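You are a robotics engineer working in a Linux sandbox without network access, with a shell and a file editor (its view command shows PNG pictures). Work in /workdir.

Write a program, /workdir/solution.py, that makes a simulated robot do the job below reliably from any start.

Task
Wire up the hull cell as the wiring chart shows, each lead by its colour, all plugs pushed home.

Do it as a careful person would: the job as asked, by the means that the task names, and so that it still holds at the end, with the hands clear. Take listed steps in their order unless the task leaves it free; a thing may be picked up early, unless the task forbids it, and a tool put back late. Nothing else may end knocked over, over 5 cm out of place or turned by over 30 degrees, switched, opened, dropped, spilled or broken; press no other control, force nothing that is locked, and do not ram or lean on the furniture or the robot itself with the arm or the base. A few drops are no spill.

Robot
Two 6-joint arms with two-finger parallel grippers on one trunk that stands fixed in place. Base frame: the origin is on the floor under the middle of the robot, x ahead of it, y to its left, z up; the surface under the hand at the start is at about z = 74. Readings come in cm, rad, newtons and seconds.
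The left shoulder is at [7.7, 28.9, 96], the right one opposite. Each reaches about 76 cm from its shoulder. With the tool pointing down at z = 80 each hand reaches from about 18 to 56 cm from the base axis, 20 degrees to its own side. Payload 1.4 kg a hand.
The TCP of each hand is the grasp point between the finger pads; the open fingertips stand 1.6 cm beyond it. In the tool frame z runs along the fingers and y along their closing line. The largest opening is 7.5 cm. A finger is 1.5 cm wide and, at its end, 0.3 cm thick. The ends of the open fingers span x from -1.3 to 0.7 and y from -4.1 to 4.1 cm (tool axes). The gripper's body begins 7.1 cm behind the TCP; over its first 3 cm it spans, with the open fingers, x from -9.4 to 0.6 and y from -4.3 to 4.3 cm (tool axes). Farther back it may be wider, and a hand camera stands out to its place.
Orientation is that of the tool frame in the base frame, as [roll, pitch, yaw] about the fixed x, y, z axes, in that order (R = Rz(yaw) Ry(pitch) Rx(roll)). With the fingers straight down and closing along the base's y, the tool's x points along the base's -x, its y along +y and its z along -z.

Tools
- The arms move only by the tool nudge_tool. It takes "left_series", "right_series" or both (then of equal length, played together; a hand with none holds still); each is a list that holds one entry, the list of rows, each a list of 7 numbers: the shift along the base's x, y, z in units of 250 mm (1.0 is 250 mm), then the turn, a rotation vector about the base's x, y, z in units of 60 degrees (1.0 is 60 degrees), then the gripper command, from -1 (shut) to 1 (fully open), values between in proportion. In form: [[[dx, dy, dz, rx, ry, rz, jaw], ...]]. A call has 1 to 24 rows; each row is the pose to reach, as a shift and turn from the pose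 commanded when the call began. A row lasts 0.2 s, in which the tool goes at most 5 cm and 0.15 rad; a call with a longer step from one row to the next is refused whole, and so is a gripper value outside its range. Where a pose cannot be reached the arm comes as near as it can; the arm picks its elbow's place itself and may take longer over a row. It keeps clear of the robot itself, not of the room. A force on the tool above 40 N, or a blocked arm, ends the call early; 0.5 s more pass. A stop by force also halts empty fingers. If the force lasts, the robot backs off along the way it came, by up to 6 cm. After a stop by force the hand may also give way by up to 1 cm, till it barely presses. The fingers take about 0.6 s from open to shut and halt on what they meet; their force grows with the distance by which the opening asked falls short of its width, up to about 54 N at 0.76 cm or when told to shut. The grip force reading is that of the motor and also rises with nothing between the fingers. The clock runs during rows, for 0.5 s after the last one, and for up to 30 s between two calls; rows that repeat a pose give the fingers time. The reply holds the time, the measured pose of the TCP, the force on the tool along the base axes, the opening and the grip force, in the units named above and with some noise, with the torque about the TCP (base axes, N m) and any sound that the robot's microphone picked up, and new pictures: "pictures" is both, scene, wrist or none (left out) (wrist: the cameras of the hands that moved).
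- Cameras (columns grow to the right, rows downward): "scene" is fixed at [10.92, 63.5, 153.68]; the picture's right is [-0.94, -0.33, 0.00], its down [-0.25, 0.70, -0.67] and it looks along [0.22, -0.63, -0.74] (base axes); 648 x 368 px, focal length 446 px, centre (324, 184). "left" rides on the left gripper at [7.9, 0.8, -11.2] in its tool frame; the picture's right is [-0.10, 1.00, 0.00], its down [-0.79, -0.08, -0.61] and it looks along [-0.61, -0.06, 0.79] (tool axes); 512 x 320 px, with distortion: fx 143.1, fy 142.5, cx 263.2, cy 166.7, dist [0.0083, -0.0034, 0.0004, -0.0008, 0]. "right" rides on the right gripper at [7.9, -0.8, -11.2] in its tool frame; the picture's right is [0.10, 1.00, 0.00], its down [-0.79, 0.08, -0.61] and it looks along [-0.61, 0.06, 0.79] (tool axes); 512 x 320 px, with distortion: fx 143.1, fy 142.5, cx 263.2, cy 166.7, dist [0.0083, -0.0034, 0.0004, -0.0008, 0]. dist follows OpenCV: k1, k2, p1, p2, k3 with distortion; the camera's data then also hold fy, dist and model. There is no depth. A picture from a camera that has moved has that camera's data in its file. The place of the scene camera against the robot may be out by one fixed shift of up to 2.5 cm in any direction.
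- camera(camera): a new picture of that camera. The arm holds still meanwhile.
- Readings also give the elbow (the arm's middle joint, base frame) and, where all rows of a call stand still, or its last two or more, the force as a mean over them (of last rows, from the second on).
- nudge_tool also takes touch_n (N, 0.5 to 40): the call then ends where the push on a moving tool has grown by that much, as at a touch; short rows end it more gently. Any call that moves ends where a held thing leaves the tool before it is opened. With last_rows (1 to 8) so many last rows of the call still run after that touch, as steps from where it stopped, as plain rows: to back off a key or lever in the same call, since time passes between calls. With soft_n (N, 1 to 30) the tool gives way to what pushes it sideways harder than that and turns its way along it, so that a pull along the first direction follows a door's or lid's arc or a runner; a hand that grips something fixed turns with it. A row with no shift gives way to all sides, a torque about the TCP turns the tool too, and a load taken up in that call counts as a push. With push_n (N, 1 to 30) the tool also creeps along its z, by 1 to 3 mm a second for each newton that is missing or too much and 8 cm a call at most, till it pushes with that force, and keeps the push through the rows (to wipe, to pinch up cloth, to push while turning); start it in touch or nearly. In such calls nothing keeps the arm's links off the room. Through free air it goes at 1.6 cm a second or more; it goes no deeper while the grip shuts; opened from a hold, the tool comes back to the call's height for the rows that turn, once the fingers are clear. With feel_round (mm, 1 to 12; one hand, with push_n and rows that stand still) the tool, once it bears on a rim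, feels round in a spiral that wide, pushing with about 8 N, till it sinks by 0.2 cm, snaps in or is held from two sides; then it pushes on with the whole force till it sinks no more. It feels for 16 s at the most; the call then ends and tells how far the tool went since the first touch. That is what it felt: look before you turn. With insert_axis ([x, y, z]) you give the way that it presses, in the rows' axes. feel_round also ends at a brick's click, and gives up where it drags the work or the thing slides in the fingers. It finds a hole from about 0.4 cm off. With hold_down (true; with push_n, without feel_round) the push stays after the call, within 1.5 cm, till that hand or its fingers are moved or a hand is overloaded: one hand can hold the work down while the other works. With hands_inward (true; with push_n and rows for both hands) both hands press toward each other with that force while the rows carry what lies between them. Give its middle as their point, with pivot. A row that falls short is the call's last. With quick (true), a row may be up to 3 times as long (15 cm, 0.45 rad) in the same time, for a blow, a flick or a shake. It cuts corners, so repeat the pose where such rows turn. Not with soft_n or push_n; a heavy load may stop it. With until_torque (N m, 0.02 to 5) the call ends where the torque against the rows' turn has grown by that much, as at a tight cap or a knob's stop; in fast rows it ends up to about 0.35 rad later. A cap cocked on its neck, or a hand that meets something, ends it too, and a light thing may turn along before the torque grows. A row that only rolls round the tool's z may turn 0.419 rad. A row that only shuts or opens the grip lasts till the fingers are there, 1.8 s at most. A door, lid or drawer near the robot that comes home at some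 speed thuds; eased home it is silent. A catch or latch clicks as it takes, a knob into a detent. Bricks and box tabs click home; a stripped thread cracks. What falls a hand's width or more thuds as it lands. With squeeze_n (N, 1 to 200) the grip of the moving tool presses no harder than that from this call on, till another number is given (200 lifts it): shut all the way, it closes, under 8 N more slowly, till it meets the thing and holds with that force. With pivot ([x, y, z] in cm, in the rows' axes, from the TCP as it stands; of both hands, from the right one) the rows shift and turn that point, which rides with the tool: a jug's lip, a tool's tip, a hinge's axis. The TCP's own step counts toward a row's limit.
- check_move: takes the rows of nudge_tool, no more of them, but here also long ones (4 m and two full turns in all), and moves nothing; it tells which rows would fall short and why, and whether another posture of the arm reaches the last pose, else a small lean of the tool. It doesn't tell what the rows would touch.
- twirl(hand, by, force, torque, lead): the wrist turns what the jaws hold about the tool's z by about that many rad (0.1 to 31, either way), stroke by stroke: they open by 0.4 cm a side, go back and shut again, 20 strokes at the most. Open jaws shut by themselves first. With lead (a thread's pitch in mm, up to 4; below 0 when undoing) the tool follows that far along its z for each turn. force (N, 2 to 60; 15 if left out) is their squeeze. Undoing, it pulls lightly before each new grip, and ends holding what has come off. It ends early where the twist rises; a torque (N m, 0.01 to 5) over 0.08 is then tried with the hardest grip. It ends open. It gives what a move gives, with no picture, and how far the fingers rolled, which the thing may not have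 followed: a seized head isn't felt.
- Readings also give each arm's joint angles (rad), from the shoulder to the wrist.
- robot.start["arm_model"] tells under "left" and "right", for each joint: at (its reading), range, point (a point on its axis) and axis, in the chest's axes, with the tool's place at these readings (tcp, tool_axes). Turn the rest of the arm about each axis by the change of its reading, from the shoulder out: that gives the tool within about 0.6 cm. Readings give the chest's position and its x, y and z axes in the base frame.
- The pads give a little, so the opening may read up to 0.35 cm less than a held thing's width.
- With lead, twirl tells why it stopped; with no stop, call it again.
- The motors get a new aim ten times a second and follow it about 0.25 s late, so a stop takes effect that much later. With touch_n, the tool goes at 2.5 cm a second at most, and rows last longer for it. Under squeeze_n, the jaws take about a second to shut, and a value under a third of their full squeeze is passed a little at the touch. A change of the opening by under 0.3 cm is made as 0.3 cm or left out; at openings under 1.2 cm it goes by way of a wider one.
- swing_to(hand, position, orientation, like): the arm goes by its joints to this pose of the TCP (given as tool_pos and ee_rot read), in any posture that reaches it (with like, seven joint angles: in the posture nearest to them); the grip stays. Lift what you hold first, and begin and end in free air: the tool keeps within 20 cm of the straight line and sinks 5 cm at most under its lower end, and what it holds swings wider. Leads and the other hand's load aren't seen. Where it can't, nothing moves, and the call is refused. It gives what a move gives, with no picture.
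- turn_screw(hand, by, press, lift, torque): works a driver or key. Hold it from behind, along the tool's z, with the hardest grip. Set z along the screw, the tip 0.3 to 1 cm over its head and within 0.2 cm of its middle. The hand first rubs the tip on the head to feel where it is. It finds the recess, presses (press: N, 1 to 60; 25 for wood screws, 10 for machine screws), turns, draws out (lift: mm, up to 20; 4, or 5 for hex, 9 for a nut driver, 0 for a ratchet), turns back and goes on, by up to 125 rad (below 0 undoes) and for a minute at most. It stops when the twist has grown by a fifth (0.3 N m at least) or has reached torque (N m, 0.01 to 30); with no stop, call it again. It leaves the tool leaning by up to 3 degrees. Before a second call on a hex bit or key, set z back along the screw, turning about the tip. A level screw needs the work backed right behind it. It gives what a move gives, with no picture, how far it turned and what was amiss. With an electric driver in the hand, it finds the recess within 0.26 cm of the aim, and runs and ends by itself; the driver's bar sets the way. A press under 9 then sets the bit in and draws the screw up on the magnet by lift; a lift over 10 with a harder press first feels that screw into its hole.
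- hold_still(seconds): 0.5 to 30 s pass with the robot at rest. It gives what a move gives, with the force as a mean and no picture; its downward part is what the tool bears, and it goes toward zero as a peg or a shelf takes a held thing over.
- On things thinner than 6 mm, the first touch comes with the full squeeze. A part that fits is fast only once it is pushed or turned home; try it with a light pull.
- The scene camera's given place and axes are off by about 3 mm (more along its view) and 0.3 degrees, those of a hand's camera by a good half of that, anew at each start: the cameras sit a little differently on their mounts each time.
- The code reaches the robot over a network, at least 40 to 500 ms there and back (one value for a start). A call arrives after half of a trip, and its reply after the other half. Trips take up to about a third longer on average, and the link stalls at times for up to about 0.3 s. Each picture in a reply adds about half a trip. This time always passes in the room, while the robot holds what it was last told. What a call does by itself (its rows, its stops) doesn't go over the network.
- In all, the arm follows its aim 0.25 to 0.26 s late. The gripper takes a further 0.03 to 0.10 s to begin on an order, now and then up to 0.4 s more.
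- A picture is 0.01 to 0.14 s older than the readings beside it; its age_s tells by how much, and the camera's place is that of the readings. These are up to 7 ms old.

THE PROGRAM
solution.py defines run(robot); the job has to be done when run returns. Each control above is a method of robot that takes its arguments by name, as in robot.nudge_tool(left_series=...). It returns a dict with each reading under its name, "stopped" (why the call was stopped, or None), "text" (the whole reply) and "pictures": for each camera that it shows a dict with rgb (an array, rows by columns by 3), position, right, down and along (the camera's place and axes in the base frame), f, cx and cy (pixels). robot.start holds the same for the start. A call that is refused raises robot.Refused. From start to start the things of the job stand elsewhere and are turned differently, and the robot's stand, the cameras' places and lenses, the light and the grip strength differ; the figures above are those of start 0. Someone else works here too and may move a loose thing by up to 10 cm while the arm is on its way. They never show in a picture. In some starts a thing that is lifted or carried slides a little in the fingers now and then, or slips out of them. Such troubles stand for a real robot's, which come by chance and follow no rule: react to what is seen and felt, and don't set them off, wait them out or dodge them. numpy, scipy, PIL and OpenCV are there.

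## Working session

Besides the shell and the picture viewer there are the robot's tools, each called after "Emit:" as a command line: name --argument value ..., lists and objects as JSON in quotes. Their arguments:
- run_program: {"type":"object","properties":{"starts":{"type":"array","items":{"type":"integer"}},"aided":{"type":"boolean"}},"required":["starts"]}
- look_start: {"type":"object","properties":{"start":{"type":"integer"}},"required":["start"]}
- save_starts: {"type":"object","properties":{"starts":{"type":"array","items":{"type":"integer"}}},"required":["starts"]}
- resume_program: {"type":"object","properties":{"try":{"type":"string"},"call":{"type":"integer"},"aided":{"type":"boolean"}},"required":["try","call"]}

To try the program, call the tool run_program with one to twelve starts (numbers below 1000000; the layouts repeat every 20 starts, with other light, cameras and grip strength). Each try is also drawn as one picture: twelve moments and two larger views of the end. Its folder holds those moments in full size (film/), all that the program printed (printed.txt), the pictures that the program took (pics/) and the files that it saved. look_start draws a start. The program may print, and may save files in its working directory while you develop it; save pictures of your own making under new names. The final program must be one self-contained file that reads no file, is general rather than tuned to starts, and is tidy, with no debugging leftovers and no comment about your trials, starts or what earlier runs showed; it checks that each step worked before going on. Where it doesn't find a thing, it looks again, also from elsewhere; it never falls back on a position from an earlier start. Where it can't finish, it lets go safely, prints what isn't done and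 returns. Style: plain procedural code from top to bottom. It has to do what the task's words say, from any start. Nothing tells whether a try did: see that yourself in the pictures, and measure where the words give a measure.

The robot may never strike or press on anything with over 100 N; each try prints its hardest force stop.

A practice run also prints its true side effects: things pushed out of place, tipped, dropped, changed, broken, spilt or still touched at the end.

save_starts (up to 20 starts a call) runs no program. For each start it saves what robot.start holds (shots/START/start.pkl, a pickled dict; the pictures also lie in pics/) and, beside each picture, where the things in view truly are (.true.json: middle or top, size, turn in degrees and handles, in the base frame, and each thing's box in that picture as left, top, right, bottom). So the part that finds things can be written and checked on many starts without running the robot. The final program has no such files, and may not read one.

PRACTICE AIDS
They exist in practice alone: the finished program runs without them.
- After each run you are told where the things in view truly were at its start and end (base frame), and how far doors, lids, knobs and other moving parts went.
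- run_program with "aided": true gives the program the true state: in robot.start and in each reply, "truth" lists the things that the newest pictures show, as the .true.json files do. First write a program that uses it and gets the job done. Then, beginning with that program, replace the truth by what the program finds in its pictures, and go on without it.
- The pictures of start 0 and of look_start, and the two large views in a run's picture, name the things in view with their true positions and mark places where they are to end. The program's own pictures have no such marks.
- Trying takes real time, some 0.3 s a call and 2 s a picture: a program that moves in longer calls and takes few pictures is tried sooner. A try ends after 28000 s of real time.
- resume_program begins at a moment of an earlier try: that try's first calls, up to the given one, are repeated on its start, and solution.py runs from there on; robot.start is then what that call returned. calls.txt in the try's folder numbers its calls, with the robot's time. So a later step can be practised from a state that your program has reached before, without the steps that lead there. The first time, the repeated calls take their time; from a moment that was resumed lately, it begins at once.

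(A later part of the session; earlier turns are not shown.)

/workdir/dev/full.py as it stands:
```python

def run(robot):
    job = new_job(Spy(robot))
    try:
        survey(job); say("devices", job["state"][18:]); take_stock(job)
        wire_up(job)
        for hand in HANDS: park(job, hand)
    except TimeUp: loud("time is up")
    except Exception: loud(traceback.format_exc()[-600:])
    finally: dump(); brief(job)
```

```bash
cd /workdir; cat mk.sh; ./mk.sh full; python -c "import ast;ast.parse(open('solution.py').read())"; wc -l parts/*.py dev/dbg.py dev/full.py; cat parts/a_head.py parts/b_shapes.py parts/c_vision.py
```

```text
#!/bin/bash
cd /workdir; cat parts/[a-y]_*.py dev/dbg.py dev/$1.py > solution.py; python -m py_compile solution.py
  249 parts/a_head.py
   21 parts/b_shapes.py
  138 parts/c_vision.py
  200 parts/d_devices.py
  140 parts/e_plugs.py
  222 parts/f_motion.py
   83 parts/g_survey.py
  238 parts/h_plan.py
  106 parts/i_pick.py
  171 parts/j_insert.py
  105 parts/k_run.py
   54 dev/dbg.py
   10 dev/full.py
 1737 total
"""Wire up the Hull cell: put both plugs of each lead into the sockets that the chart names.

Lengths are in cm, angles in rad, poses are 4 x 4 matrices in the base frame. A plug's frame has its
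origin in the middle of the body and x along the pin. A device's frame has its origin on the table
under the middle of the front panel and x pointing into the device.
"""
import contextlib
import functools
import itertools

import cv2
import numpy as np
from scipy import ndimage
from scipy.linalg import block_diag
from scipy.optimize import least_squares
from scipy.spatial.transform import Rotation

DEG = np.pi / 180
HANDS = ("left", "right")
SIDE = {"left": 1, "right": -1}
OTHER = {"left": "right", "right": "left"}
TABLE = 74.0

# The wiring chart, left socket first. Each socket is ringed in the colour of its lead.
CHART = {"black": ("MINUS", "CATHODE"), "blue": ("HEAT", "HEATER"),
         "yellow": ("ANODE", "OUT"), "red": ("PLUS", "IN")}
LEAD_LENGTH = {"black": 42.0, "blue": 42.0, "yellow": 34.0, "red": 50.0}
# Depth, width and height of each device.
DEVICES = {"rectifier": (16.0, 18.0, 10.3), "hull cell": (12.0, 17.0, 14.2), "ammeter": (11.0, 12.5, 12.8)}
# Device, ring colour and distance to the left of the panel's middle.
SOCKETS = {"MINUS": ("rectifier", "black", 5.5), "HEAT": ("rectifier", "blue", 0.0),
           "PLUS": ("rectifier", "red", -5.5), "CATHODE": ("hull cell", "black", 5.5),
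           "HEATER": ("hull cell", "blue", 0.0), "ANODE": ("hull cell", "yellow", -5.5),
           "OUT": ("ammeter", "yellow", 3.0), "IN": ("ammeter", "red", -3.0)}
SOCKET_HEIGHT = 4.2
RING_RADIUS = 1.0
BODY = 1.6      # half the length of a plug's body
HALF = 0.7      # half its width
PIN = 1.4       # length of the pin
SLEEVE = 1.2    # length of the sleeve round the cord
CLOSE = 24.0    # from nearer than this a plug is seen well
SLAB = (np.eye(4), (-20, -44, 79), (16.3, 44, 86))    # the robot's own deck, which overhangs the table

GROUND = np.stack(np.meshgrid(np.arange(18, 60, 2), np.arange(-44, 56, 2), TABLE + HALF), -1).reshape(-1, 3)

JOINTS = [0, 1, 3, 4, 5, 6]
FRICTION = np.array([0.006, 0.014, 0.006, 0.009, 0.012, 0.006])    # how far each joint trails its aim
STIFFNESS = np.array([80.0, 80.0, 80.0, 20.0, 15.0, 15.0])         # N m per rad
BACKLASH = np.array([0.18, 0.0, 0.0, 0.03, 0.06, 0.08]) * DEG      # how far each joint trails its reading
SLACK = np.array([0.1, 0.12, 0.15, 0.25, 0.3, 0.3]) * DEG          # what is left unexplained in a posture


# ---------------------------------------------------------------- geometry

def turn(vector):
    return cv2.Rodrigues(np.asarray(vector, float))[0]


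def turn_vector(rotation):
    return cv2.Rodrigues(np.ascontiguousarray(rotation))[0].ravel()


def pose(position=(0, 0, 0), rotation=np.eye(3)):
    matrix = np.eye(4)
    matrix[:3, :3], matrix[:3, 3] = rotation, position
    return matrix


def flat_pose(x, y, z, yaw):
    return pose((x, y, z), turn((0, 0, yaw)))


def inverse(frame):
    return pose(-frame[:3, 3] @ frame[:3, :3], frame[:3, :3].T)


def carry(frame, points):
    return np.asarray(points, float) @ frame[:3, :3].T + frame[:3, 3]


def shifted(frame, shift):
    return pose(frame[:3, 3] + shift, frame[:3, :3])


def difference(goal, frame):
    """Shift and rotation vector that take frame to goal."""
    return np.r_[goal[:3, 3] - frame[:3, 3], turn_vector(goal[:3, :3] @ frame[:3, :3].T)]


def distance_between(frame, other):
    return np.linalg.norm(frame[:3, 3] - other[:3, 3])


def between(frame, goal, share):
    step = difference(goal, frame) * share
    return pose(frame[:3, 3] + step[:3], turn(step[3:]) @ frame[:3, :3])


def heading(frame):
    return np.arctan2(frame[1, 0], frame[0, 0])


def wrapped(angle):
    return (angle + np.pi) % (2 * np.pi) - np.pi


def hand_pose(position, yaw=0.0, tilt=0.0, lean=0.0):
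    """Fingers down, tilted forward, leant about the forward line, then turned by yaw."""
    return pose(position, turn((0, 0, yaw)) @ turn((lean, 0, 0)) @ turn((0, -tilt, 0)) @ np.diag([-1.0, 1, -1]))


def doubt(*spreads):
    return np.diag(np.square(spreads))


def box_distance(points, box):
    """Signed distance of points from a box given as (frame, low corner, high corner)."""
    frame, low, high = box
    local = carry(inverse(frame), points)
    out = np.maximum(np.subtract(low, local), np.subtract(local, high))
    return np.linalg.norm(np.maximum(out, 0), axis=-1) + np.minimum(out.max(-1), 0)


def box_hides(eye, points, box):
    """Which points lie behind the box when seen from eye."""
    frame, low, high = box
    start = carry(inverse(frame), eye)
    ray = carry(inverse(frame), points) - start + 1e-9
    a, b = (low - start) / ray, (high - start) / ray
    enter, leave = np.minimum(a, b).max(-1), np.maximum(a, b).min(-1)
    return (enter < leave) & (enter < 1) & (leave > 0)


# ---------------------------------------------------------------- arm model

def forward(arm, joints):
    """Tool pose, and a point on and the direction of each joint's axis."""
    rotation, shift = np.eye(3), np.zeros(3)
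    points, axes = np.empty((6, 3)), np.empty((6, 3))
    for j in range(6):
        points[j], axes[j] = rotation @ arm["points"][j] + shift, rotation @ arm["axes"][j]
        step = turn(axes[j] * (joints[j] - arm["at"][j]))
        rotation, shift = step @ rotation, step @ (shift - points[j]) + points[j]
    return pose(shift, rotation) @ arm["tool"], points, axes


def jacobian(arm, joints):
    tool, points, axes = forward(arm, joints)
    return tool, np.vstack([np.cross(axes, tool[:3, 3] - points).T, axes.T])


def solve(arm, goal, joints):
    """Joint angles that put the tool at goal, starting the search from joints; or None."""
    weight = np.array([0.05, 0.05, 0.05, 1, 1, 1])
    for _ in range(25):
        tool, slope = jacobian(arm, joints)
        error, slope = difference(goal, tool) * weight, slope * weight[:, None]
        if np.abs(error).max() < 1e-4:
            return joints
        step = np.linalg.solve(slope.T @ slope + 3e-4 * np.eye(6), slope.T @ error)
        new = np.clip(joints + step * min(1, 0.7 / np.abs(step).max()), arm["low"] - 0.1, arm["high"] + 0.1)
        if np.abs(new - joints).max() < 0.05 * min(np.abs(error).max(), 0.1):
            return None
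        joints = new
    return None


def read_pose(reply, hand):
    return pose(reply[hand + "_tool_pos"], Rotation.from_euler("xyz", reply[hand + "_ee_rot"]).as_matrix())


def new_arm(start, hand):
    model = start["arm_model"][hand]
    chest = pose(start["chest position"], np.array(start["chest axes"]).T)
    axes = np.array(model["axis"])[JOINTS] @ chest[:3, :3].T
    low, high = np.array(model["range"])[JOINTS].T
    tool_axes = Rotation.from_matrix(np.array(model["tool_axes"]).T).as_matrix()
    picture = start["pictures"][hand]
    camera_axes = np.array([picture["right"], picture["down"], picture["along"]]).T
    camera = pose(picture["position"], Rotation.from_matrix(camera_axes).as_matrix())
    return {"at": np.array(model["at"])[JOINTS], "low": low, "high": high,
            "points": carry(chest, np.array(model["point"])[JOINTS]),
            "axes": axes / np.linalg.norm(axes, axis=1, keepdims=True),
            "tool": chest @ pose(model["tcp"], tool_axes),
            "mount": inverse(read_pose(start, hand)) @ camera,
            "joints": np.array(start[hand + "_joint angles"])[JOINTS],
            "aim": np.array(start[hand + "_joint angles"])[JOINTS], "lash": np.zeros(6), "slack": np.zeros(6),
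            "droop": np.zeros(6), "opening": start[hand + "_finger_gap"], "held": None}


def new_job(robot):
    """All that is known. The state holds each arm's joint offsets and shift, and each device's x, y and yaw."""
    spread = np.tile(np.r_[np.array([0.7, 1, 1, 3, 2, 4]) * DEG, 0.7, 0.7, 0.6], 2)
    job = {"robot": robot, "arms": {hand: new_arm(robot.start, hand) for hand in HANDS},
           "state": np.zeros(27), "covariance": np.diag(np.r_[spread, np.tile([30, 30, 1], 3)] ** 2),
           "found": set(), "plugged": set(), "wedged": set(), "loose": [], "decoys": [], "misses": [], "sounds": [],
           "stations": [], "order": list(CHART),
           "leads": {colour: {"chance": np.exp(-(((GROUND[:, :2] - (38, 5)) / (18, 42)) ** 4).sum(1)),
                              "lost at": None, "looks": 0, "shifts": 0} for colour in CHART}}
    take_in(job, robot.start)
    return job


def take_in(job, reply):
    """Store a reply; the joint angles are refined by the tool's pose, which is read more finely."""
    job["reply"] = reply
    job["sounds"] += [str(reply["heard"])] if reply.get("heard") else []
    for hand, arm in job["arms"].items():
        joints = np.array(reply[hand + "_joint angles"])[JOINTS]
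        tool, slope = jacobian(arm, joints)
        weight = np.array([0.3, 0.3, 0.3, 1, 1, 1])
        slope, error = slope * weight[:, None], difference(read_pose(reply, hand), tool) * weight
        joints = joints + np.linalg.solve(slope.T @ slope + 0.1 * np.eye(6), slope.T @ error)
        arm["lash"] = np.clip(arm["lash"] - (joints - arm["joints"]), -BACKLASH, BACKLASH)
        arm["joints"], arm["gap"] = joints, reply[hand + "_finger_gap"]


def arm_part(hand):
    return slice(9 * HANDS.index(hand), 9 * HANDS.index(hand) + 9)


def device_part(device):
    return slice(18 + 3 * list(DEVICES).index(device), 21 + 3 * list(DEVICES).index(device))


def true_pose(job, hand, joints, state):
    errors = state[arm_part(hand)]
    return shifted(forward(job["arms"][hand], joints + errors[:6])[0], errors[6:])


def tool_pose(job, hand):
    """Where the tool truly is."""
    arm = job["arms"][hand]
    return true_pose(job, hand, arm["joints"] + arm["lash"] + arm["slack"], job["state"])


def device_pose(state, device):
    x, y, yaw = state[device_part(device)]
    return flat_pose(x, y, TABLE, yaw)


def socket_pose(state, socket):
    device, _, offset = SOCKETS[socket]
    return device_pose(state, device) @ pose((0, offset, SOCKET_HEIGHT))


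def sockets_of(device):
    return [socket for socket in SOCKETS if SOCKETS[socket][0] == device]


# ---------------------------------------------------------------- shapes

def circle(x, radius, count=16):
    angles = np.arange(count) * 2 * np.pi / count
    return np.c_[np.full(count, x), radius * np.cos(angles), radius * np.sin(angles)]


def plug_shape():
    """The corners of a plug's two convex parts: the body with its rounded edges, and the sleeve."""
    signs = np.array(list(itertools.product((-1, 1), repeat=3)))
    body = np.vstack([signs * (np.array([BODY, HALF, HALF]) - 0.15 * (1 - row)) for row in np.eye(3)])
    return [body, np.vstack([circle(-BODY, 0.5), circle(-BODY - SLEEVE, 0.28)])]


def finger_shape(gap):
    """The corners of the convex parts of the fingers in the tool frame: both tips, then both roots."""
    tip = [(0.7, 0.0, 1.6), (0.7, 0.25, 1.6), (-1.3, 0.1, 1.6), (0.45, 0.85, -0.75), (-3.2, 0.2, -0.75)]
    root = [(0.45, 0.85, -0.75), (-3.2, 0.2, -0.75), (0.45, 2.8, -5.0), (0.7, 2.6, -7.0), (-9.4, 0.2, -4.8)]
    return [(np.array(part) + (0, gap / 2, 0)) * (1, side, 1) for part in (tip, root) for side in (1, -1)]


# ---------------------------------------------------------------- pictures

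def new_view(job, hand, picture):
    """A hand camera's picture with its pose and colour maps.

    "tone" is near 1 on a lead's colour whatever the shade; "level" mixes linearly and serves for edges.
    """
    rgb = picture["rgb"].astype(np.float32)
    grey = rgb.mean(2)
    low, high = np.percentile(grey, (55, 95))
    red, green, blue = np.moveaxis(rgb / np.median(rgb[(grey >= low) & (grey <= high)], axis=0), 2, 0)
    top = np.maximum(np.maximum(red, green), blue)
    level = {"red": red - np.maximum(green, blue), "yellow": np.minimum(red, green) - blue,
             "blue": blue - 0.75 * red - 0.25 * green, "black": 1 - (red + green + blue) / 3}
    tone = {colour: np.clip((level[colour] / (top + 0.08) - floor) / 0.25, 0, 1)
            for colour, floor in (("red", 0.22), ("yellow", 0.2), ("blue", 0.2))}
    tone["black"] = np.clip((0.66 - top) / 0.24, 0, 1) * (1 - np.max(list(tone.values()), axis=0))
    arm, tool = job["arms"][hand], tool_pose(job, hand)
    return {"hand": hand, "lens": picture, "tone": tone, "level": level, "bright": top, "gap": arm["gap"],
            "green": (green - red) / (top + 0.08), "tool": tool, "camera": tool @ arm["mount"]}


def without_shadows(view):
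    """The view with only what is narrow, grey and darker than its surroundings counted as black."""
    smooth = cv2.GaussianBlur(view["bright"], (0, 0), 1) + 1e-3
    ground, darkest = cv2.morphologyEx(smooth, cv2.MORPH_CLOSE, np.ones((31, 31))), cv2.erode(smooth, np.ones((11, 11)))
    narrow = np.clip((0.8 - view["bright"] / ground) / 0.2, 0, 1)
    narrow *= np.clip((0.55 - (view["bright"] - darkest) / (ground - darkest + 1e-3)) / 0.3, 0, 1)
    grey = np.clip((0.22 - cv2.GaussianBlur(view["green"], (0, 0), 1.5)) / 0.1, 0, 1)
    return dict(view, tone=dict(view["tone"], black=view["tone"]["black"] * narrow * grey))


def project(lens, camera, points):
    local = (points - camera[:3, 3]) @ camera[:3, :3]
    depth = np.maximum(local[..., 2], 1e-2)
    a, b = local[..., 0] / depth, local[..., 1] / depth
    k1, k2, p1, p2, k3 = lens["dist"]
    r2 = np.minimum(a * a + b * b, 6)
    scale = 1 + r2 * (k1 + r2 * (k2 + r2 * k3))
    return np.stack([lens["cx"] + lens["f"] * (a * scale + 2 * p1 * a * b + p2 * (r2 + 2 * a * a)),
                     lens["cy"] + lens["fy"] * (b * scale + 2 * p2 * a * b + p1 * (r2 + 2 * b * b))], -1)


def pixels_of(view, points):
    return project(view["lens"], view["camera"], points)


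def rays_of(view, pixels):
    """Base frame directions through pixels, scaled to unit depth."""
    lens = view["lens"]
    matrix = np.array([[lens["f"], 0, lens["cx"]], [0, lens["fy"], lens["cy"]], [0, 0, 1]])
    plain = cv2.undistortPoints(np.asarray(pixels, float)[:, None], matrix, np.asarray(lens["dist"], float))[:, 0]
    return np.c_[plain, np.ones(len(plain))] @ view["camera"][:3, :3].T


def sample(image, pixels, beyond=0.0):
    return ndimage.map_coordinates(image, [pixels[..., 1], pixels[..., 0]], order=1, cval=beyond)


def outline(pixels):
    return pixels[cv2.convexHull(pixels.astype(np.float32), returnPoints=False).ravel()]


def outlines(view, frame, parts):
    return [outline(pixels_of(view, carry(frame, part))) for part in parts]


def sides(polygon):
    """Each side's length and outward normal."""
    side = np.roll(polygon, -1, 0) - polygon
    length = np.hypot(*side.T) + 1e-9
    return length, np.c_[side[:, 1], -side[:, 0]] / length[:, None]


def outside(polygons, pixels):
    """How far pixels lie outside a union of convex polygons (below 0: inside)."""
    distance = np.full(pixels.shape[:-1], 1e3)
    for polygon in polygons:
        normals = sides(polygon)[1]
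        distance = np.minimum(distance, (pixels @ normals.T - (polygon * normals).sum(1)).max(-1))
    return distance


def rim(polygons):
    """Points about a pixel apart round the union of polygons, with their outward normals."""
    points, normals = [], []
    for polygon in polygons:
        length, normal = sides(polygon)
        ends = np.cumsum(length)
        spots = np.linspace(0, ends[-1], int(np.clip(ends[-1], 16, 200)), endpoint=False)
        side = np.searchsorted(ends, spots)
        back = (ends[side] - spots) / length[side]
        points.append(polygon[side] * back[:, None] + np.roll(polygon, -1, 0)[side] * (1 - back[:, None]))
        normals.append(normal[side])
    points, normals = np.vstack(points), np.vstack(normals)
    free = outside(polygons, points + normals) > 0.3
    return points[free], normals[free]


def edges_near(view, colour, polygons, covers, reach):
    """Where the colour ends, within reach of the polygons' rim and clear of the covers."""
    points, normals = rim(polygons)
    steps = np.arange(-reach - 1, reach + 1.01, 0.5)
    profile = sample(view["level"][colour], points[:, None] + normals[:, None] * steps[:, None], np.nan)
    fall = np.nan_to_num(profile[:, :-2] - profile[:, 2:])
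    best = fall[:, 1:-1].argmax(1) + 1
    before, peak, after = (fall[np.arange(len(fall)), best + k] for k in (-1, 0, 1))
    offset = steps[best + 1] + 0.25 * (after - before) / np.maximum(2 * peak - before - after, 1e-6)
    edges = points + normals * offset[:, None]
    good = (peak >= np.maximum(before, after)) & (peak > 0.035)
    good &= sample(view["tone"][colour], edges - 1.5 * normals) > 0.3
    good &= sample(view["tone"][colour], edges + 2 * normals, 1.0) < (0.9 if colour == "black" else 0.6)
    return edges[good & (np.minimum(outside(covers, edges), outside(covers, edges + 1.5 * normals)) > 1)]


def fit_outline(view, colour, shape, guess, prior, covers, reaches=(2.5, 1.5, 1.5)):
    """Fit the numbers that shape() turns into polygons to the colour's edges; prior is their covariance.

    Returns the numbers, their covariance and how many edge points agree, or None.
    """
    guess, root = np.r_[guess, -0.6], block_diag(np.linalg.cholesky(prior), 0.25)    # the last: blur, in pixels
    change = np.zeros(len(guess))

    def misfit(change):
        numbers = guess + root @ change
        error = (outside(shape(numbers[:-1]), edges) - numbers[-1]) / 0.4
        return np.r_[error / (1 + error ** 2) ** 0.35, change]

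    for reach in reaches:
        edges = edges_near(view, colour, shape((guess + root @ change)[:-1]), covers, reach)
        if len(edges) < 6:
            return None
        result = least_squares(misfit, change, method="lm", xtol=1e-3, ftol=1e-3, max_nfev=100)
        change = result.x
    covariance = root @ np.linalg.inv(result.jac.T @ result.jac) @ root.T
    agree = int((np.abs(result.fun[:len(edges)]) < 1.1).sum())
    return (guess + root @ change)[:-1], covariance[:-1, :-1], agree
```

```bash
cd /workdir; cat parts/d_devices.py parts/e_plugs.py
```

```text
# ---------------------------------------------------------------- finding the sockets

def hand_covers(view):
    """The parts of a picture that the camera's own gripper hides."""
    rail = np.array(list(itertools.product((-9.4, 1.5), (-4.6, 4.6), (-7.0, -10.0))))
    return outlines(view, view["tool"], finger_shape(view["gap"]) + [rail])


def finger_offset(view):
    """How far the fingertips show to one side of where they are expected; None if they don't stand out."""
    parts = finger_shape(view["gap"])
    fit = fit_outline(view, "black", lambda shift: outlines(view, view["tool"] @ pose((*shift, 0)), parts[:2]),
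                      np.zeros(2), doubt(0.3, 0.3), outlines(view, view["tool"], parts[2:]), (4, 2.5, 1.5))
    return fit[0][1] if fit and fit[2] > 40 else None


def plug_covers(view, frames):
    return [polygon for frame in frames if carry(inverse(view["camera"]), frame[:3, 3])[2] > 3.5
            for polygon in outlines(view, frame, plug_shape())]


def ring_match(view, colour, inner, outer):
    """How much more of the colour there is at the inner pixels than at the outer ones."""
    return sample(view["tone"][colour], inner).mean(-1) - sample(view["tone"][colour], outer).mean(-1)


def search_device(view, device):
    """The pose in which the device's panel best matches the picture, or None."""
    rings = [SOCKETS[socket][1:] for socket in sockets_of(device)]
    seeds = []
    for colour, offset in rings:
        if colour != "black":
            smooth = cv2.GaussianBlur(view["tone"][colour], (0, 0), 3)
            rows, columns = np.nonzero((smooth > 0.3) & (smooth >= ndimage.maximum_filter(smooth, 5)))
            if len(rows):
                rays = rays_of(view, np.c_[columns, rows])
                spots = (view["camera"][:3, 3] + rays[:, None] * np.geomspace(8, 55, 50)[:, None]).reshape(-1, 3)
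                spots = spots[(np.abs(spots[:, 2] - TABLE - SOCKET_HEIGHT) < 4) & (np.abs(spots[:, 0] - 50) < 20)]
                for yaw in np.arange(-48, 49, 8) * DEG:
                    middle = spots - offset * np.array([-np.sin(yaw), np.cos(yaw), 0])
                    seeds.append(np.c_[middle, np.full(len(spots), yaw)])
    if not sum(map(len, seeds)):
        return None

    def score(guesses):
        left = np.c_[-np.sin(guesses[:, 3]), np.cos(guesses[:, 3]), np.zeros(len(guesses))]

        def pixels(spots):
            return pixels_of(view, guesses[:, None, :3] + left[:, None] * spots[:, 1:2] + spots * (0, 0, 1))

        matches = [ring_match(view, colour, pixels(circle(0, 0.65, 8) + (0, offset, 0)),
                              pixels(circle(0, 1.5, 8) + (0, offset, 0))) for colour, offset in rings]
        panel = np.array([(0, offset + side, -1.5) for _, offset in rings for side in (-2.2, 2.2)])
        dark = sample(view["tone"]["black"], pixels(panel), 0.5).mean(-1)
        return (np.min(matches, axis=0) + np.mean(matches, axis=0)) / 2 - (1 - dark if device == "ammeter" else dark) / 2

    guesses = np.vstack(seeds)
    scatter = np.random.default_rng(0).normal(size=(1, 100, 4)) * (0.25, 0.25, 0.15, 3 * DEG)
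    for keep in (20, 5, 2):
        best = guesses[np.argsort(-score(guesses))[:keep]]
        guesses = np.vstack([best, (best[:, None] + scatter).reshape(-1, 4)])
    scores = score(guesses)
    note("search", device, scores.max())
    x, y, z, yaw = guesses[scores.argmax()]
    return flat_pose(x, y, z - SOCKET_HEIGHT, yaw) if scores.max() > 0.55 else None


def measure_socket(view, socket, frame, covers, plugged):
    """Find a socket that is expected at frame by its ring, and by its plug if it has one.

    Returns their middle in the socket's frame, the pixel where it shows, and that pixel's covariance; or None.
    """
    colour, eye, spot = SOCKETS[socket][1], carry(inverse(frame), view["camera"][:3, 3]), (-BODY * plugged, 0, 0)
    parts = [circle(0, RING_RADIUS, 24)] + [part + spot for part in plug_shape() if plugged]
    depth = carry(inverse(view["camera"]) @ frame, np.vstack(parts))[:, 2]
    if depth.min() < 3.5 or -eye[0] < 0.45 * np.linalg.norm(eye):
        return None
    middle, shapes = pixels_of(view, carry(frame, spot)), outlines(view, frame, parts)
    (points, normals), scale = rim(shapes), view["lens"]["f"] * np.linalg.norm(eye) / depth.max() ** 2
    if plugged:
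        inner, outer = (points + step * normals * view["lens"]["f"] / depth.max() for step in (-0.25, 0.4))
    else:
        inner, outer = (pixels_of(view, carry(frame, circle(0, radius, 24))) for radius in (0.65, 1.45))
    if (outer < 0).any() or (outer >= view["bright"].shape[::-1]).any():
        return None
    inner, outer = (pixels[outside(covers, pixels) > 1.5] for pixels in (inner, outer))
    if min(len(inner), len(outer)) < (0.6 * len(points) if plugged else 6):
        return None
    shifts = np.array(list(itertools.product(range(-6, 7), repeat=2)), float)
    match = ring_match(view, colour, inner + shifts[:, None], outer + shifts[:, None])
    if match.max() < 0.5:
        return None
    fit = fit_outline(view, colour, lambda n: [middle + n[:2] + n[2] * (shape - middle) for shape in shapes],
                      np.r_[shifts[match > match.max() - 0.05].mean(0), 1], doubt(2, 2, 0.03), covers)
    if fit is None or abs(fit[0][2] - 1) > 0.2 or fit[2] < max(8, (0.4 if plugged else 0.2) * len(points)):
        return None
    return spot, middle + fit[0][:2], fit[1][:2, :2] + (0.2 + 0.07 * plugged * scale) ** 2 * np.eye(2)


def absorb(job, sightings, prior, covariance):
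    """Correct the joint offsets and the devices' poses by the ring pixels measured in some pictures.

    Each picture has its own play in the joints. Rings that don't agree with the rest are struck out.
    """
    prior = np.r_[prior, np.zeros(6 * len(sightings))]
    covariance = block_diag(covariance, np.diag(np.tile(SLACK, len(sightings)) ** 2))
    state = np.r_[job["state"], prior[27:]]

    def predict(state):
        pixels = []
        for (hand, joints, lens, rings), slack in zip(sightings, state[27:].reshape(-1, 6)):
            camera = true_pose(job, hand, joints + slack, state) @ job["arms"][hand]["mount"]
            pixels += [project(lens, camera, carry(socket_pose(state, socket), rings[socket][0])) for socket in rings]
        return np.concatenate(pixels)

    while entries := [(rings, socket) for *_, rings in sightings for socket in rings]:
        seen = np.concatenate([rings[socket][1] for rings, socket in entries])
        noise = block_diag(*[rings[socket][2] for rings, socket in entries])
        for _ in range(3):
            expected = predict(state)
            slope = np.array([predict(state + 1e-4 * row) - expected for row in np.eye(len(state))]).T / 1e-4
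            surprise = seen - expected + slope @ (state - prior)
            weight = np.linalg.inv(slope @ covariance @ slope.T + noise)
            state = prior + covariance @ slope.T @ weight @ surprise
        misfit = (np.abs(weight @ surprise) / np.sqrt(np.diag(weight))).reshape(-1, 2).max(1)
        note("absorb", [e[1] for e in entries], misfit.round(1))
        if misfit.max() < 4.5:
            job["state"], job["arms"][sightings[-1][0]]["slack"] = state[:27], state[-6:]
            job["covariance"] = (covariance - covariance @ slope.T @ weight @ slope @ covariance)[:27, :27]
            return
        rings, socket = entries[misfit.argmax()]
        del rings[socket]


def place_device(job, device, frame):
    """Take frame as the device's rough pose and forget what was known of it."""
    part = device_part(device)
    job["state"][part] = frame[0, 3], frame[1, 3], heading(frame)
    job["covariance"][part, :] = job["covariance"][:, part] = 0
    job["covariance"][part, part] = np.diag([10.0, 10.0, 0.5]) ** 2
    job["found"].add(device)


def sight_sockets(job, view, search=()):
    """Measure the sockets in view and learn from them; the devices named in search may be anywhere."""
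    arm, rings = job["arms"][view["hand"]], {}
    covers = hand_covers(view) + plug_covers(view, [view["tool"] @ arm["held"]["grip"]] if arm["held"] else [])
    for device in DEVICES:
        frame = search_device(view, device) if device in search else None
        if frame is not None and device not in job["found"]:
            place_device(job, device, frame)
        if device in job["found"]:
            frame = device_pose(job["state"], device) if frame is None else frame
            for socket in sockets_of(device):
                others = plug_covers(view, [seated_pose(job, other) for other in job["plugged"] - {socket}])
                ring = measure_socket(view, socket, frame @ pose((0, SOCKETS[socket][2], SOCKET_HEIGHT)),
                                      covers + others, socket in job["plugged"])
                if ring is not None and socket not in job["wedged"]:
                    rings[socket] = ring
    view["sighting"] = (view["hand"], arm["joints"] + arm["lash"], view["lens"], rings)
    absorb(job, [view["sighting"]], job["state"], job["covariance"])
    view["tool"] = tool_pose(job, view["hand"])
    view["camera"] = view["tool"] @ arm["mount"]
    view["covers"] = hand_covers(view) + plug_covers(view, [seated_pose(job, socket) for socket in job["plugged"]])


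def sockets_seen(view, device):
    return sum(socket in view["sighting"][3] for socket in sockets_of(device))


def loosen_device(job, device, shift, swing):
    """Allow for the device having moved by about this much."""
    part = device_part(device)
    job["covariance"] = job["covariance"].copy()
    job["covariance"][part, part] += doubt(shift, shift, swing)


def track_device(job, view, device):
    """Take the device as having moved if that accounts for more of its sockets in the view."""
    for shift, swing, search in ((0.7, 5 * DEG, []), (6, 20 * DEG, [device])):
        if sockets_seen(view, device) < len(sockets_of(device)):
            trial, again = dict(job, arms={hand: dict(arm) for hand, arm in job["arms"].items()}), dict(view)
            loosen_device(trial, device, shift, swing)
            sight_sockets(trial, again, search)
            if sockets_seen(again, device) > max(sockets_seen(view, device), 1):
                say("moved", device, shift, (trial["state"] - job["state"])[device_part(device)])
                job["state"], job["covariance"] = trial["state"], trial["covariance"]
                job["arms"][view["hand"]]["slack"] = trial["arms"][view["hand"]]["slack"]
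                view.update(again)


def is_known(job, device):
    """Whether the way that the device faces is known well enough for plugging."""
    return np.sqrt(np.diag(job["covariance"])[device_part(device)][2]) < 1.0 * DEG


def seated_pose(job, socket):
    return socket_pose(job["state"], socket) @ pose((-BODY, 0, 0))


# ---------------------------------------------------------------- finding the plugs

def device_boxes(job):
    return [(device_pose(job["state"], device), (0, -width / 2, 0), (depth, width / 2, height))
            for device, (depth, width, height) in DEVICES.items() if device in job["found"]]


def free_sockets(job, colour):
    return [socket for socket in CHART[colour] if socket not in job["plugged"]]


def in_sight(job, view, spots, limit):
    """Which spots the picture shows, from no farther than limit."""
    eye, free = view["camera"][:3, 3], np.ones(view["lens"]["rgb"].shape[:2], np.float32)
    for polygon in view["covers"]:
        cv2.fillConvexPoly(free, polygon.round().astype(np.int32), 0)
    distance = np.linalg.norm(spots - eye, axis=-1)
    seen = (sample(cv2.erode(free, np.ones((7, 7))), pixels_of(view, spots)) > 0.9) & (distance < limit)
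    seen &= (spots - eye) @ view["camera"][:3, 2] > 0.35 * distance
    for box in device_boxes(job) + [SLAB]:
        seen &= ~box_hides(eye, spots, box)
    return seen


def cord_behind(view, colour, frame):
    """How clearly a cord of the colour leads away from the sleeve, from 0 to 1."""
    bends = np.stack(np.meshgrid(np.linspace(-0.6, 0.6, 9), *[np.linspace(-0.6, 0.6, 7)] * 2), -1).reshape(-1, 3)
    angles = np.cumsum(bends[:, [0, 1, 1, 2, 2]], 1)
    along = np.stack([-np.cos(angles), np.sin(angles), 0 * angles], -1)
    line = 0.8 * np.cumsum(along, 1) - (BODY + SLEEVE, 0, 0.3)
    across = np.cross((0, 0, 0.9), along)
    level = view["level"][colour]
    middle, left, right = (sample(level, pixels_of(view, carry(frame, line + side * across)), np.nan) for side in (0, 1, -1))
    ridge = (middle - np.maximum(left, right)) / max(0.7 * sample(level, pixels_of(view, frame[None, :3, 3]))[0], 0.1)
    ridge = np.minimum(ridge, 2 * sample(view["tone"][colour], pixels_of(view, carry(frame, line))))
    return np.nan_to_num(np.clip(ridge, -0.3, 1), nan=0.35).mean(1).max()


def match_plug(view, colour, spot, yaws):
    """The score and pose of the plug lying near spot that best matches the picture."""
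    eye, tone, matches = view["camera"][:3, 3], view["tone"][colour], []
    scale = view["lens"]["f"] / ((spot - eye) @ view["camera"][:3, 2])
    shifts = np.array(list(itertools.product(np.arange(-0.6, 0.61, 0.2), repeat=2))) * scale
    body = np.array(list(itertools.product((-1.2, -0.4, 0.4, 1.2), (-0.45, 0.45), (-0.45, 0.45))))
    neck = np.array([(-BODY - 0.4, 0, 0), (-BODY - 0.8, 0, 0), (-BODY - SLEEVE, 0, 0)])
    for yaw in yaws:
        frame = flat_pose(*spot, yaw)
        points, normals = rim(outlines(view, frame, plug_shape()))
        around = (points + normals * max(0.3 * scale, 1.5))[::len(points) // 30 + 1]
        around = around[outside(view["covers"], around) > 2]
        if len(around) > 8:
            inside, sleeve = (sample(tone, pixels_of(view, carry(frame, part)) + shifts[:, None]).mean(1)
                              for part in (body, neck))
            score = 0.8 * inside + 0.2 * sleeve - sample(tone, around + shifts[:, None]).mean(1)
            ray = rays_of(view, [pixels_of(view, spot) + shifts[score.argmax()]])[0]
            matches.append((score.max(), flat_pose(*(eye + ray * (spot[2] - eye[2]) / ray[2]), yaw)))
    matches = sorted(matches, key=lambda match: -match[0])[:8]
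    return max([(score + 0.3 * cord_behind(view, colour, frame), frame) for score, frame in matches],
               key=lambda match: match[0], default=(-1, None))


def fit_plug(view, colour, frame, prior, covers, reaches=(2.5, 1.5, 1.5)):
    """Refine a plug's pose; prior is the covariance of its shifts and turns, about its own axes."""
    def moved(numbers):
        return frame @ pose(numbers[:3], turn(numbers[3:]))

    fit = fit_outline(view, colour, lambda numbers: outlines(view, moved(numbers), plug_shape()),
                      np.zeros(6), prior, covers, reaches)
    if fit is None:
        return None
    points = rim(outlines(view, moved(fit[0]), plug_shape()))[0]
    points = points[((points > 3) & (points + 4 < view["bright"].shape[::-1])).all(1)]
    return {"colour": colour, "pose": moved(fit[0]), "doubt": fit[1], "view": view,
            "range": np.linalg.norm(frame[:3, 3] - view["camera"][:3, 3]),
            "share": fit[2] / max((outside(covers, points) > 2.5).sum(), 12)}


def best_start(view, colour, frame, shifts, covers):
    """The plug's pose after whichever of the shifts, in its own axes, lays its outline best round the colour."""
    def score(start):
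        points, normals = rim(outlines(view, start, plug_shape()))
        free = outside(covers, points + 2 * normals) > 1
        inner, outer = (sample(view["tone"][colour], (points + step * normals)[free]) for step in (-1.5, 2))
        return (inner - outer).sum() / max(free.sum(), 12)

    return max((frame @ pose(shift) for shift in shifts), key=score)


def plugs_in(view, colour, spots, seen):
    """The plugs of a colour that lie at any of the seen spots, which form a grid over the table."""
    tone = sample(view["tone"][colour], pixels_of(view, spots))
    heap = cv2.GaussianBlur(tone, (0, 0), 2.4)
    peak = heap - cv2.GaussianBlur(tone, (0, 0), 8)
    seen = seen & (heap > 0.55) & (peak > 0.25) & (peak >= ndimage.maximum_filter(peak, 13))
    plugs = []
    for spot in spots[seen][np.argsort(-peak[seen])][:8]:
        score, frame = match_plug(view, colour, spot, np.arange(0, 360, 15) * DEG)
        plug = None
        if score > 0.65:
            plug = fit_plug(view, colour, frame, doubt(0.6, 0.6, 0.2, 0.05, 0.06, 0.2), view["covers"])
        note("plug", colour, spot, score, plug and plug["share"], plug and cord_behind(view, colour, plug["pose"]), plug and plug["pose"][:3, 3], plug and heading(plug["pose"]) / DEG, plug and plug["range"])
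        if plug and plug["share"] > (0.5 if plug["range"] < CLOSE else 0.65):
            if plug["share"] > 0.9 or cord_behind(view, colour, plug["pose"]) > 0.25:
                if all(distance_between(plug["pose"], other["pose"]) > 1.2 for other in plugs):
                    plugs.append(plug)
    return plugs


def note_plugs(job, view):
    """Bring the list of loose plugs up to date, and return those that the view shows."""
    view = without_shadows(view)
    spots = np.stack(np.meshgrid(np.arange(13, 66, 0.25), np.arange(-60, 65, 0.25), TABLE + HALF, indexing="ij"), -1)[:, :, 0]
    seen = in_sight(job, view, spots, 34)
    found = [plug for colour in CHART if free_sockets(job, colour) for plug in plugs_in(view, colour, spots, seen)
             if plug["range"] < CLOSE or sum(is_same(plug, decoy) for decoy in job["decoys"]) < 2]
    for lead in job["leads"].values():
        lead["chance"] = lead["chance"] * (1 - 0.8 * in_sight(job, view, GROUND, 30))
    job["loose"] = [old for old in job["loose"] if not any(is_same(old, plug) for plug in found)]
    for old in job["loose"]:
        if in_sight(job, view, old["pose"][None, :3, 3], CLOSE)[0]:
            forget(job, old)
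    job["loose"] = found + job["loose"]
    return found


def is_same(plug, other):
    return plug["colour"] == other["colour"] and distance_between(plug["pose"], other["pose"]) < 4


def expect_plug(job, colour, spot):
    """Note that a plug is to be looked for near spot."""
    chance = 1 / (1 + ((GROUND - spot)[:, :2] ** 2).sum(1) / 7 ** 2) ** 2
    job["leads"][colour].update({"lost at": spot, "chance": chance})


def forget(job, plug):
    job["loose"] = [other for other in job["loose"] if other is not plug]
    expect_plug(job, plug["colour"], plug["pose"][:3, 3])
```

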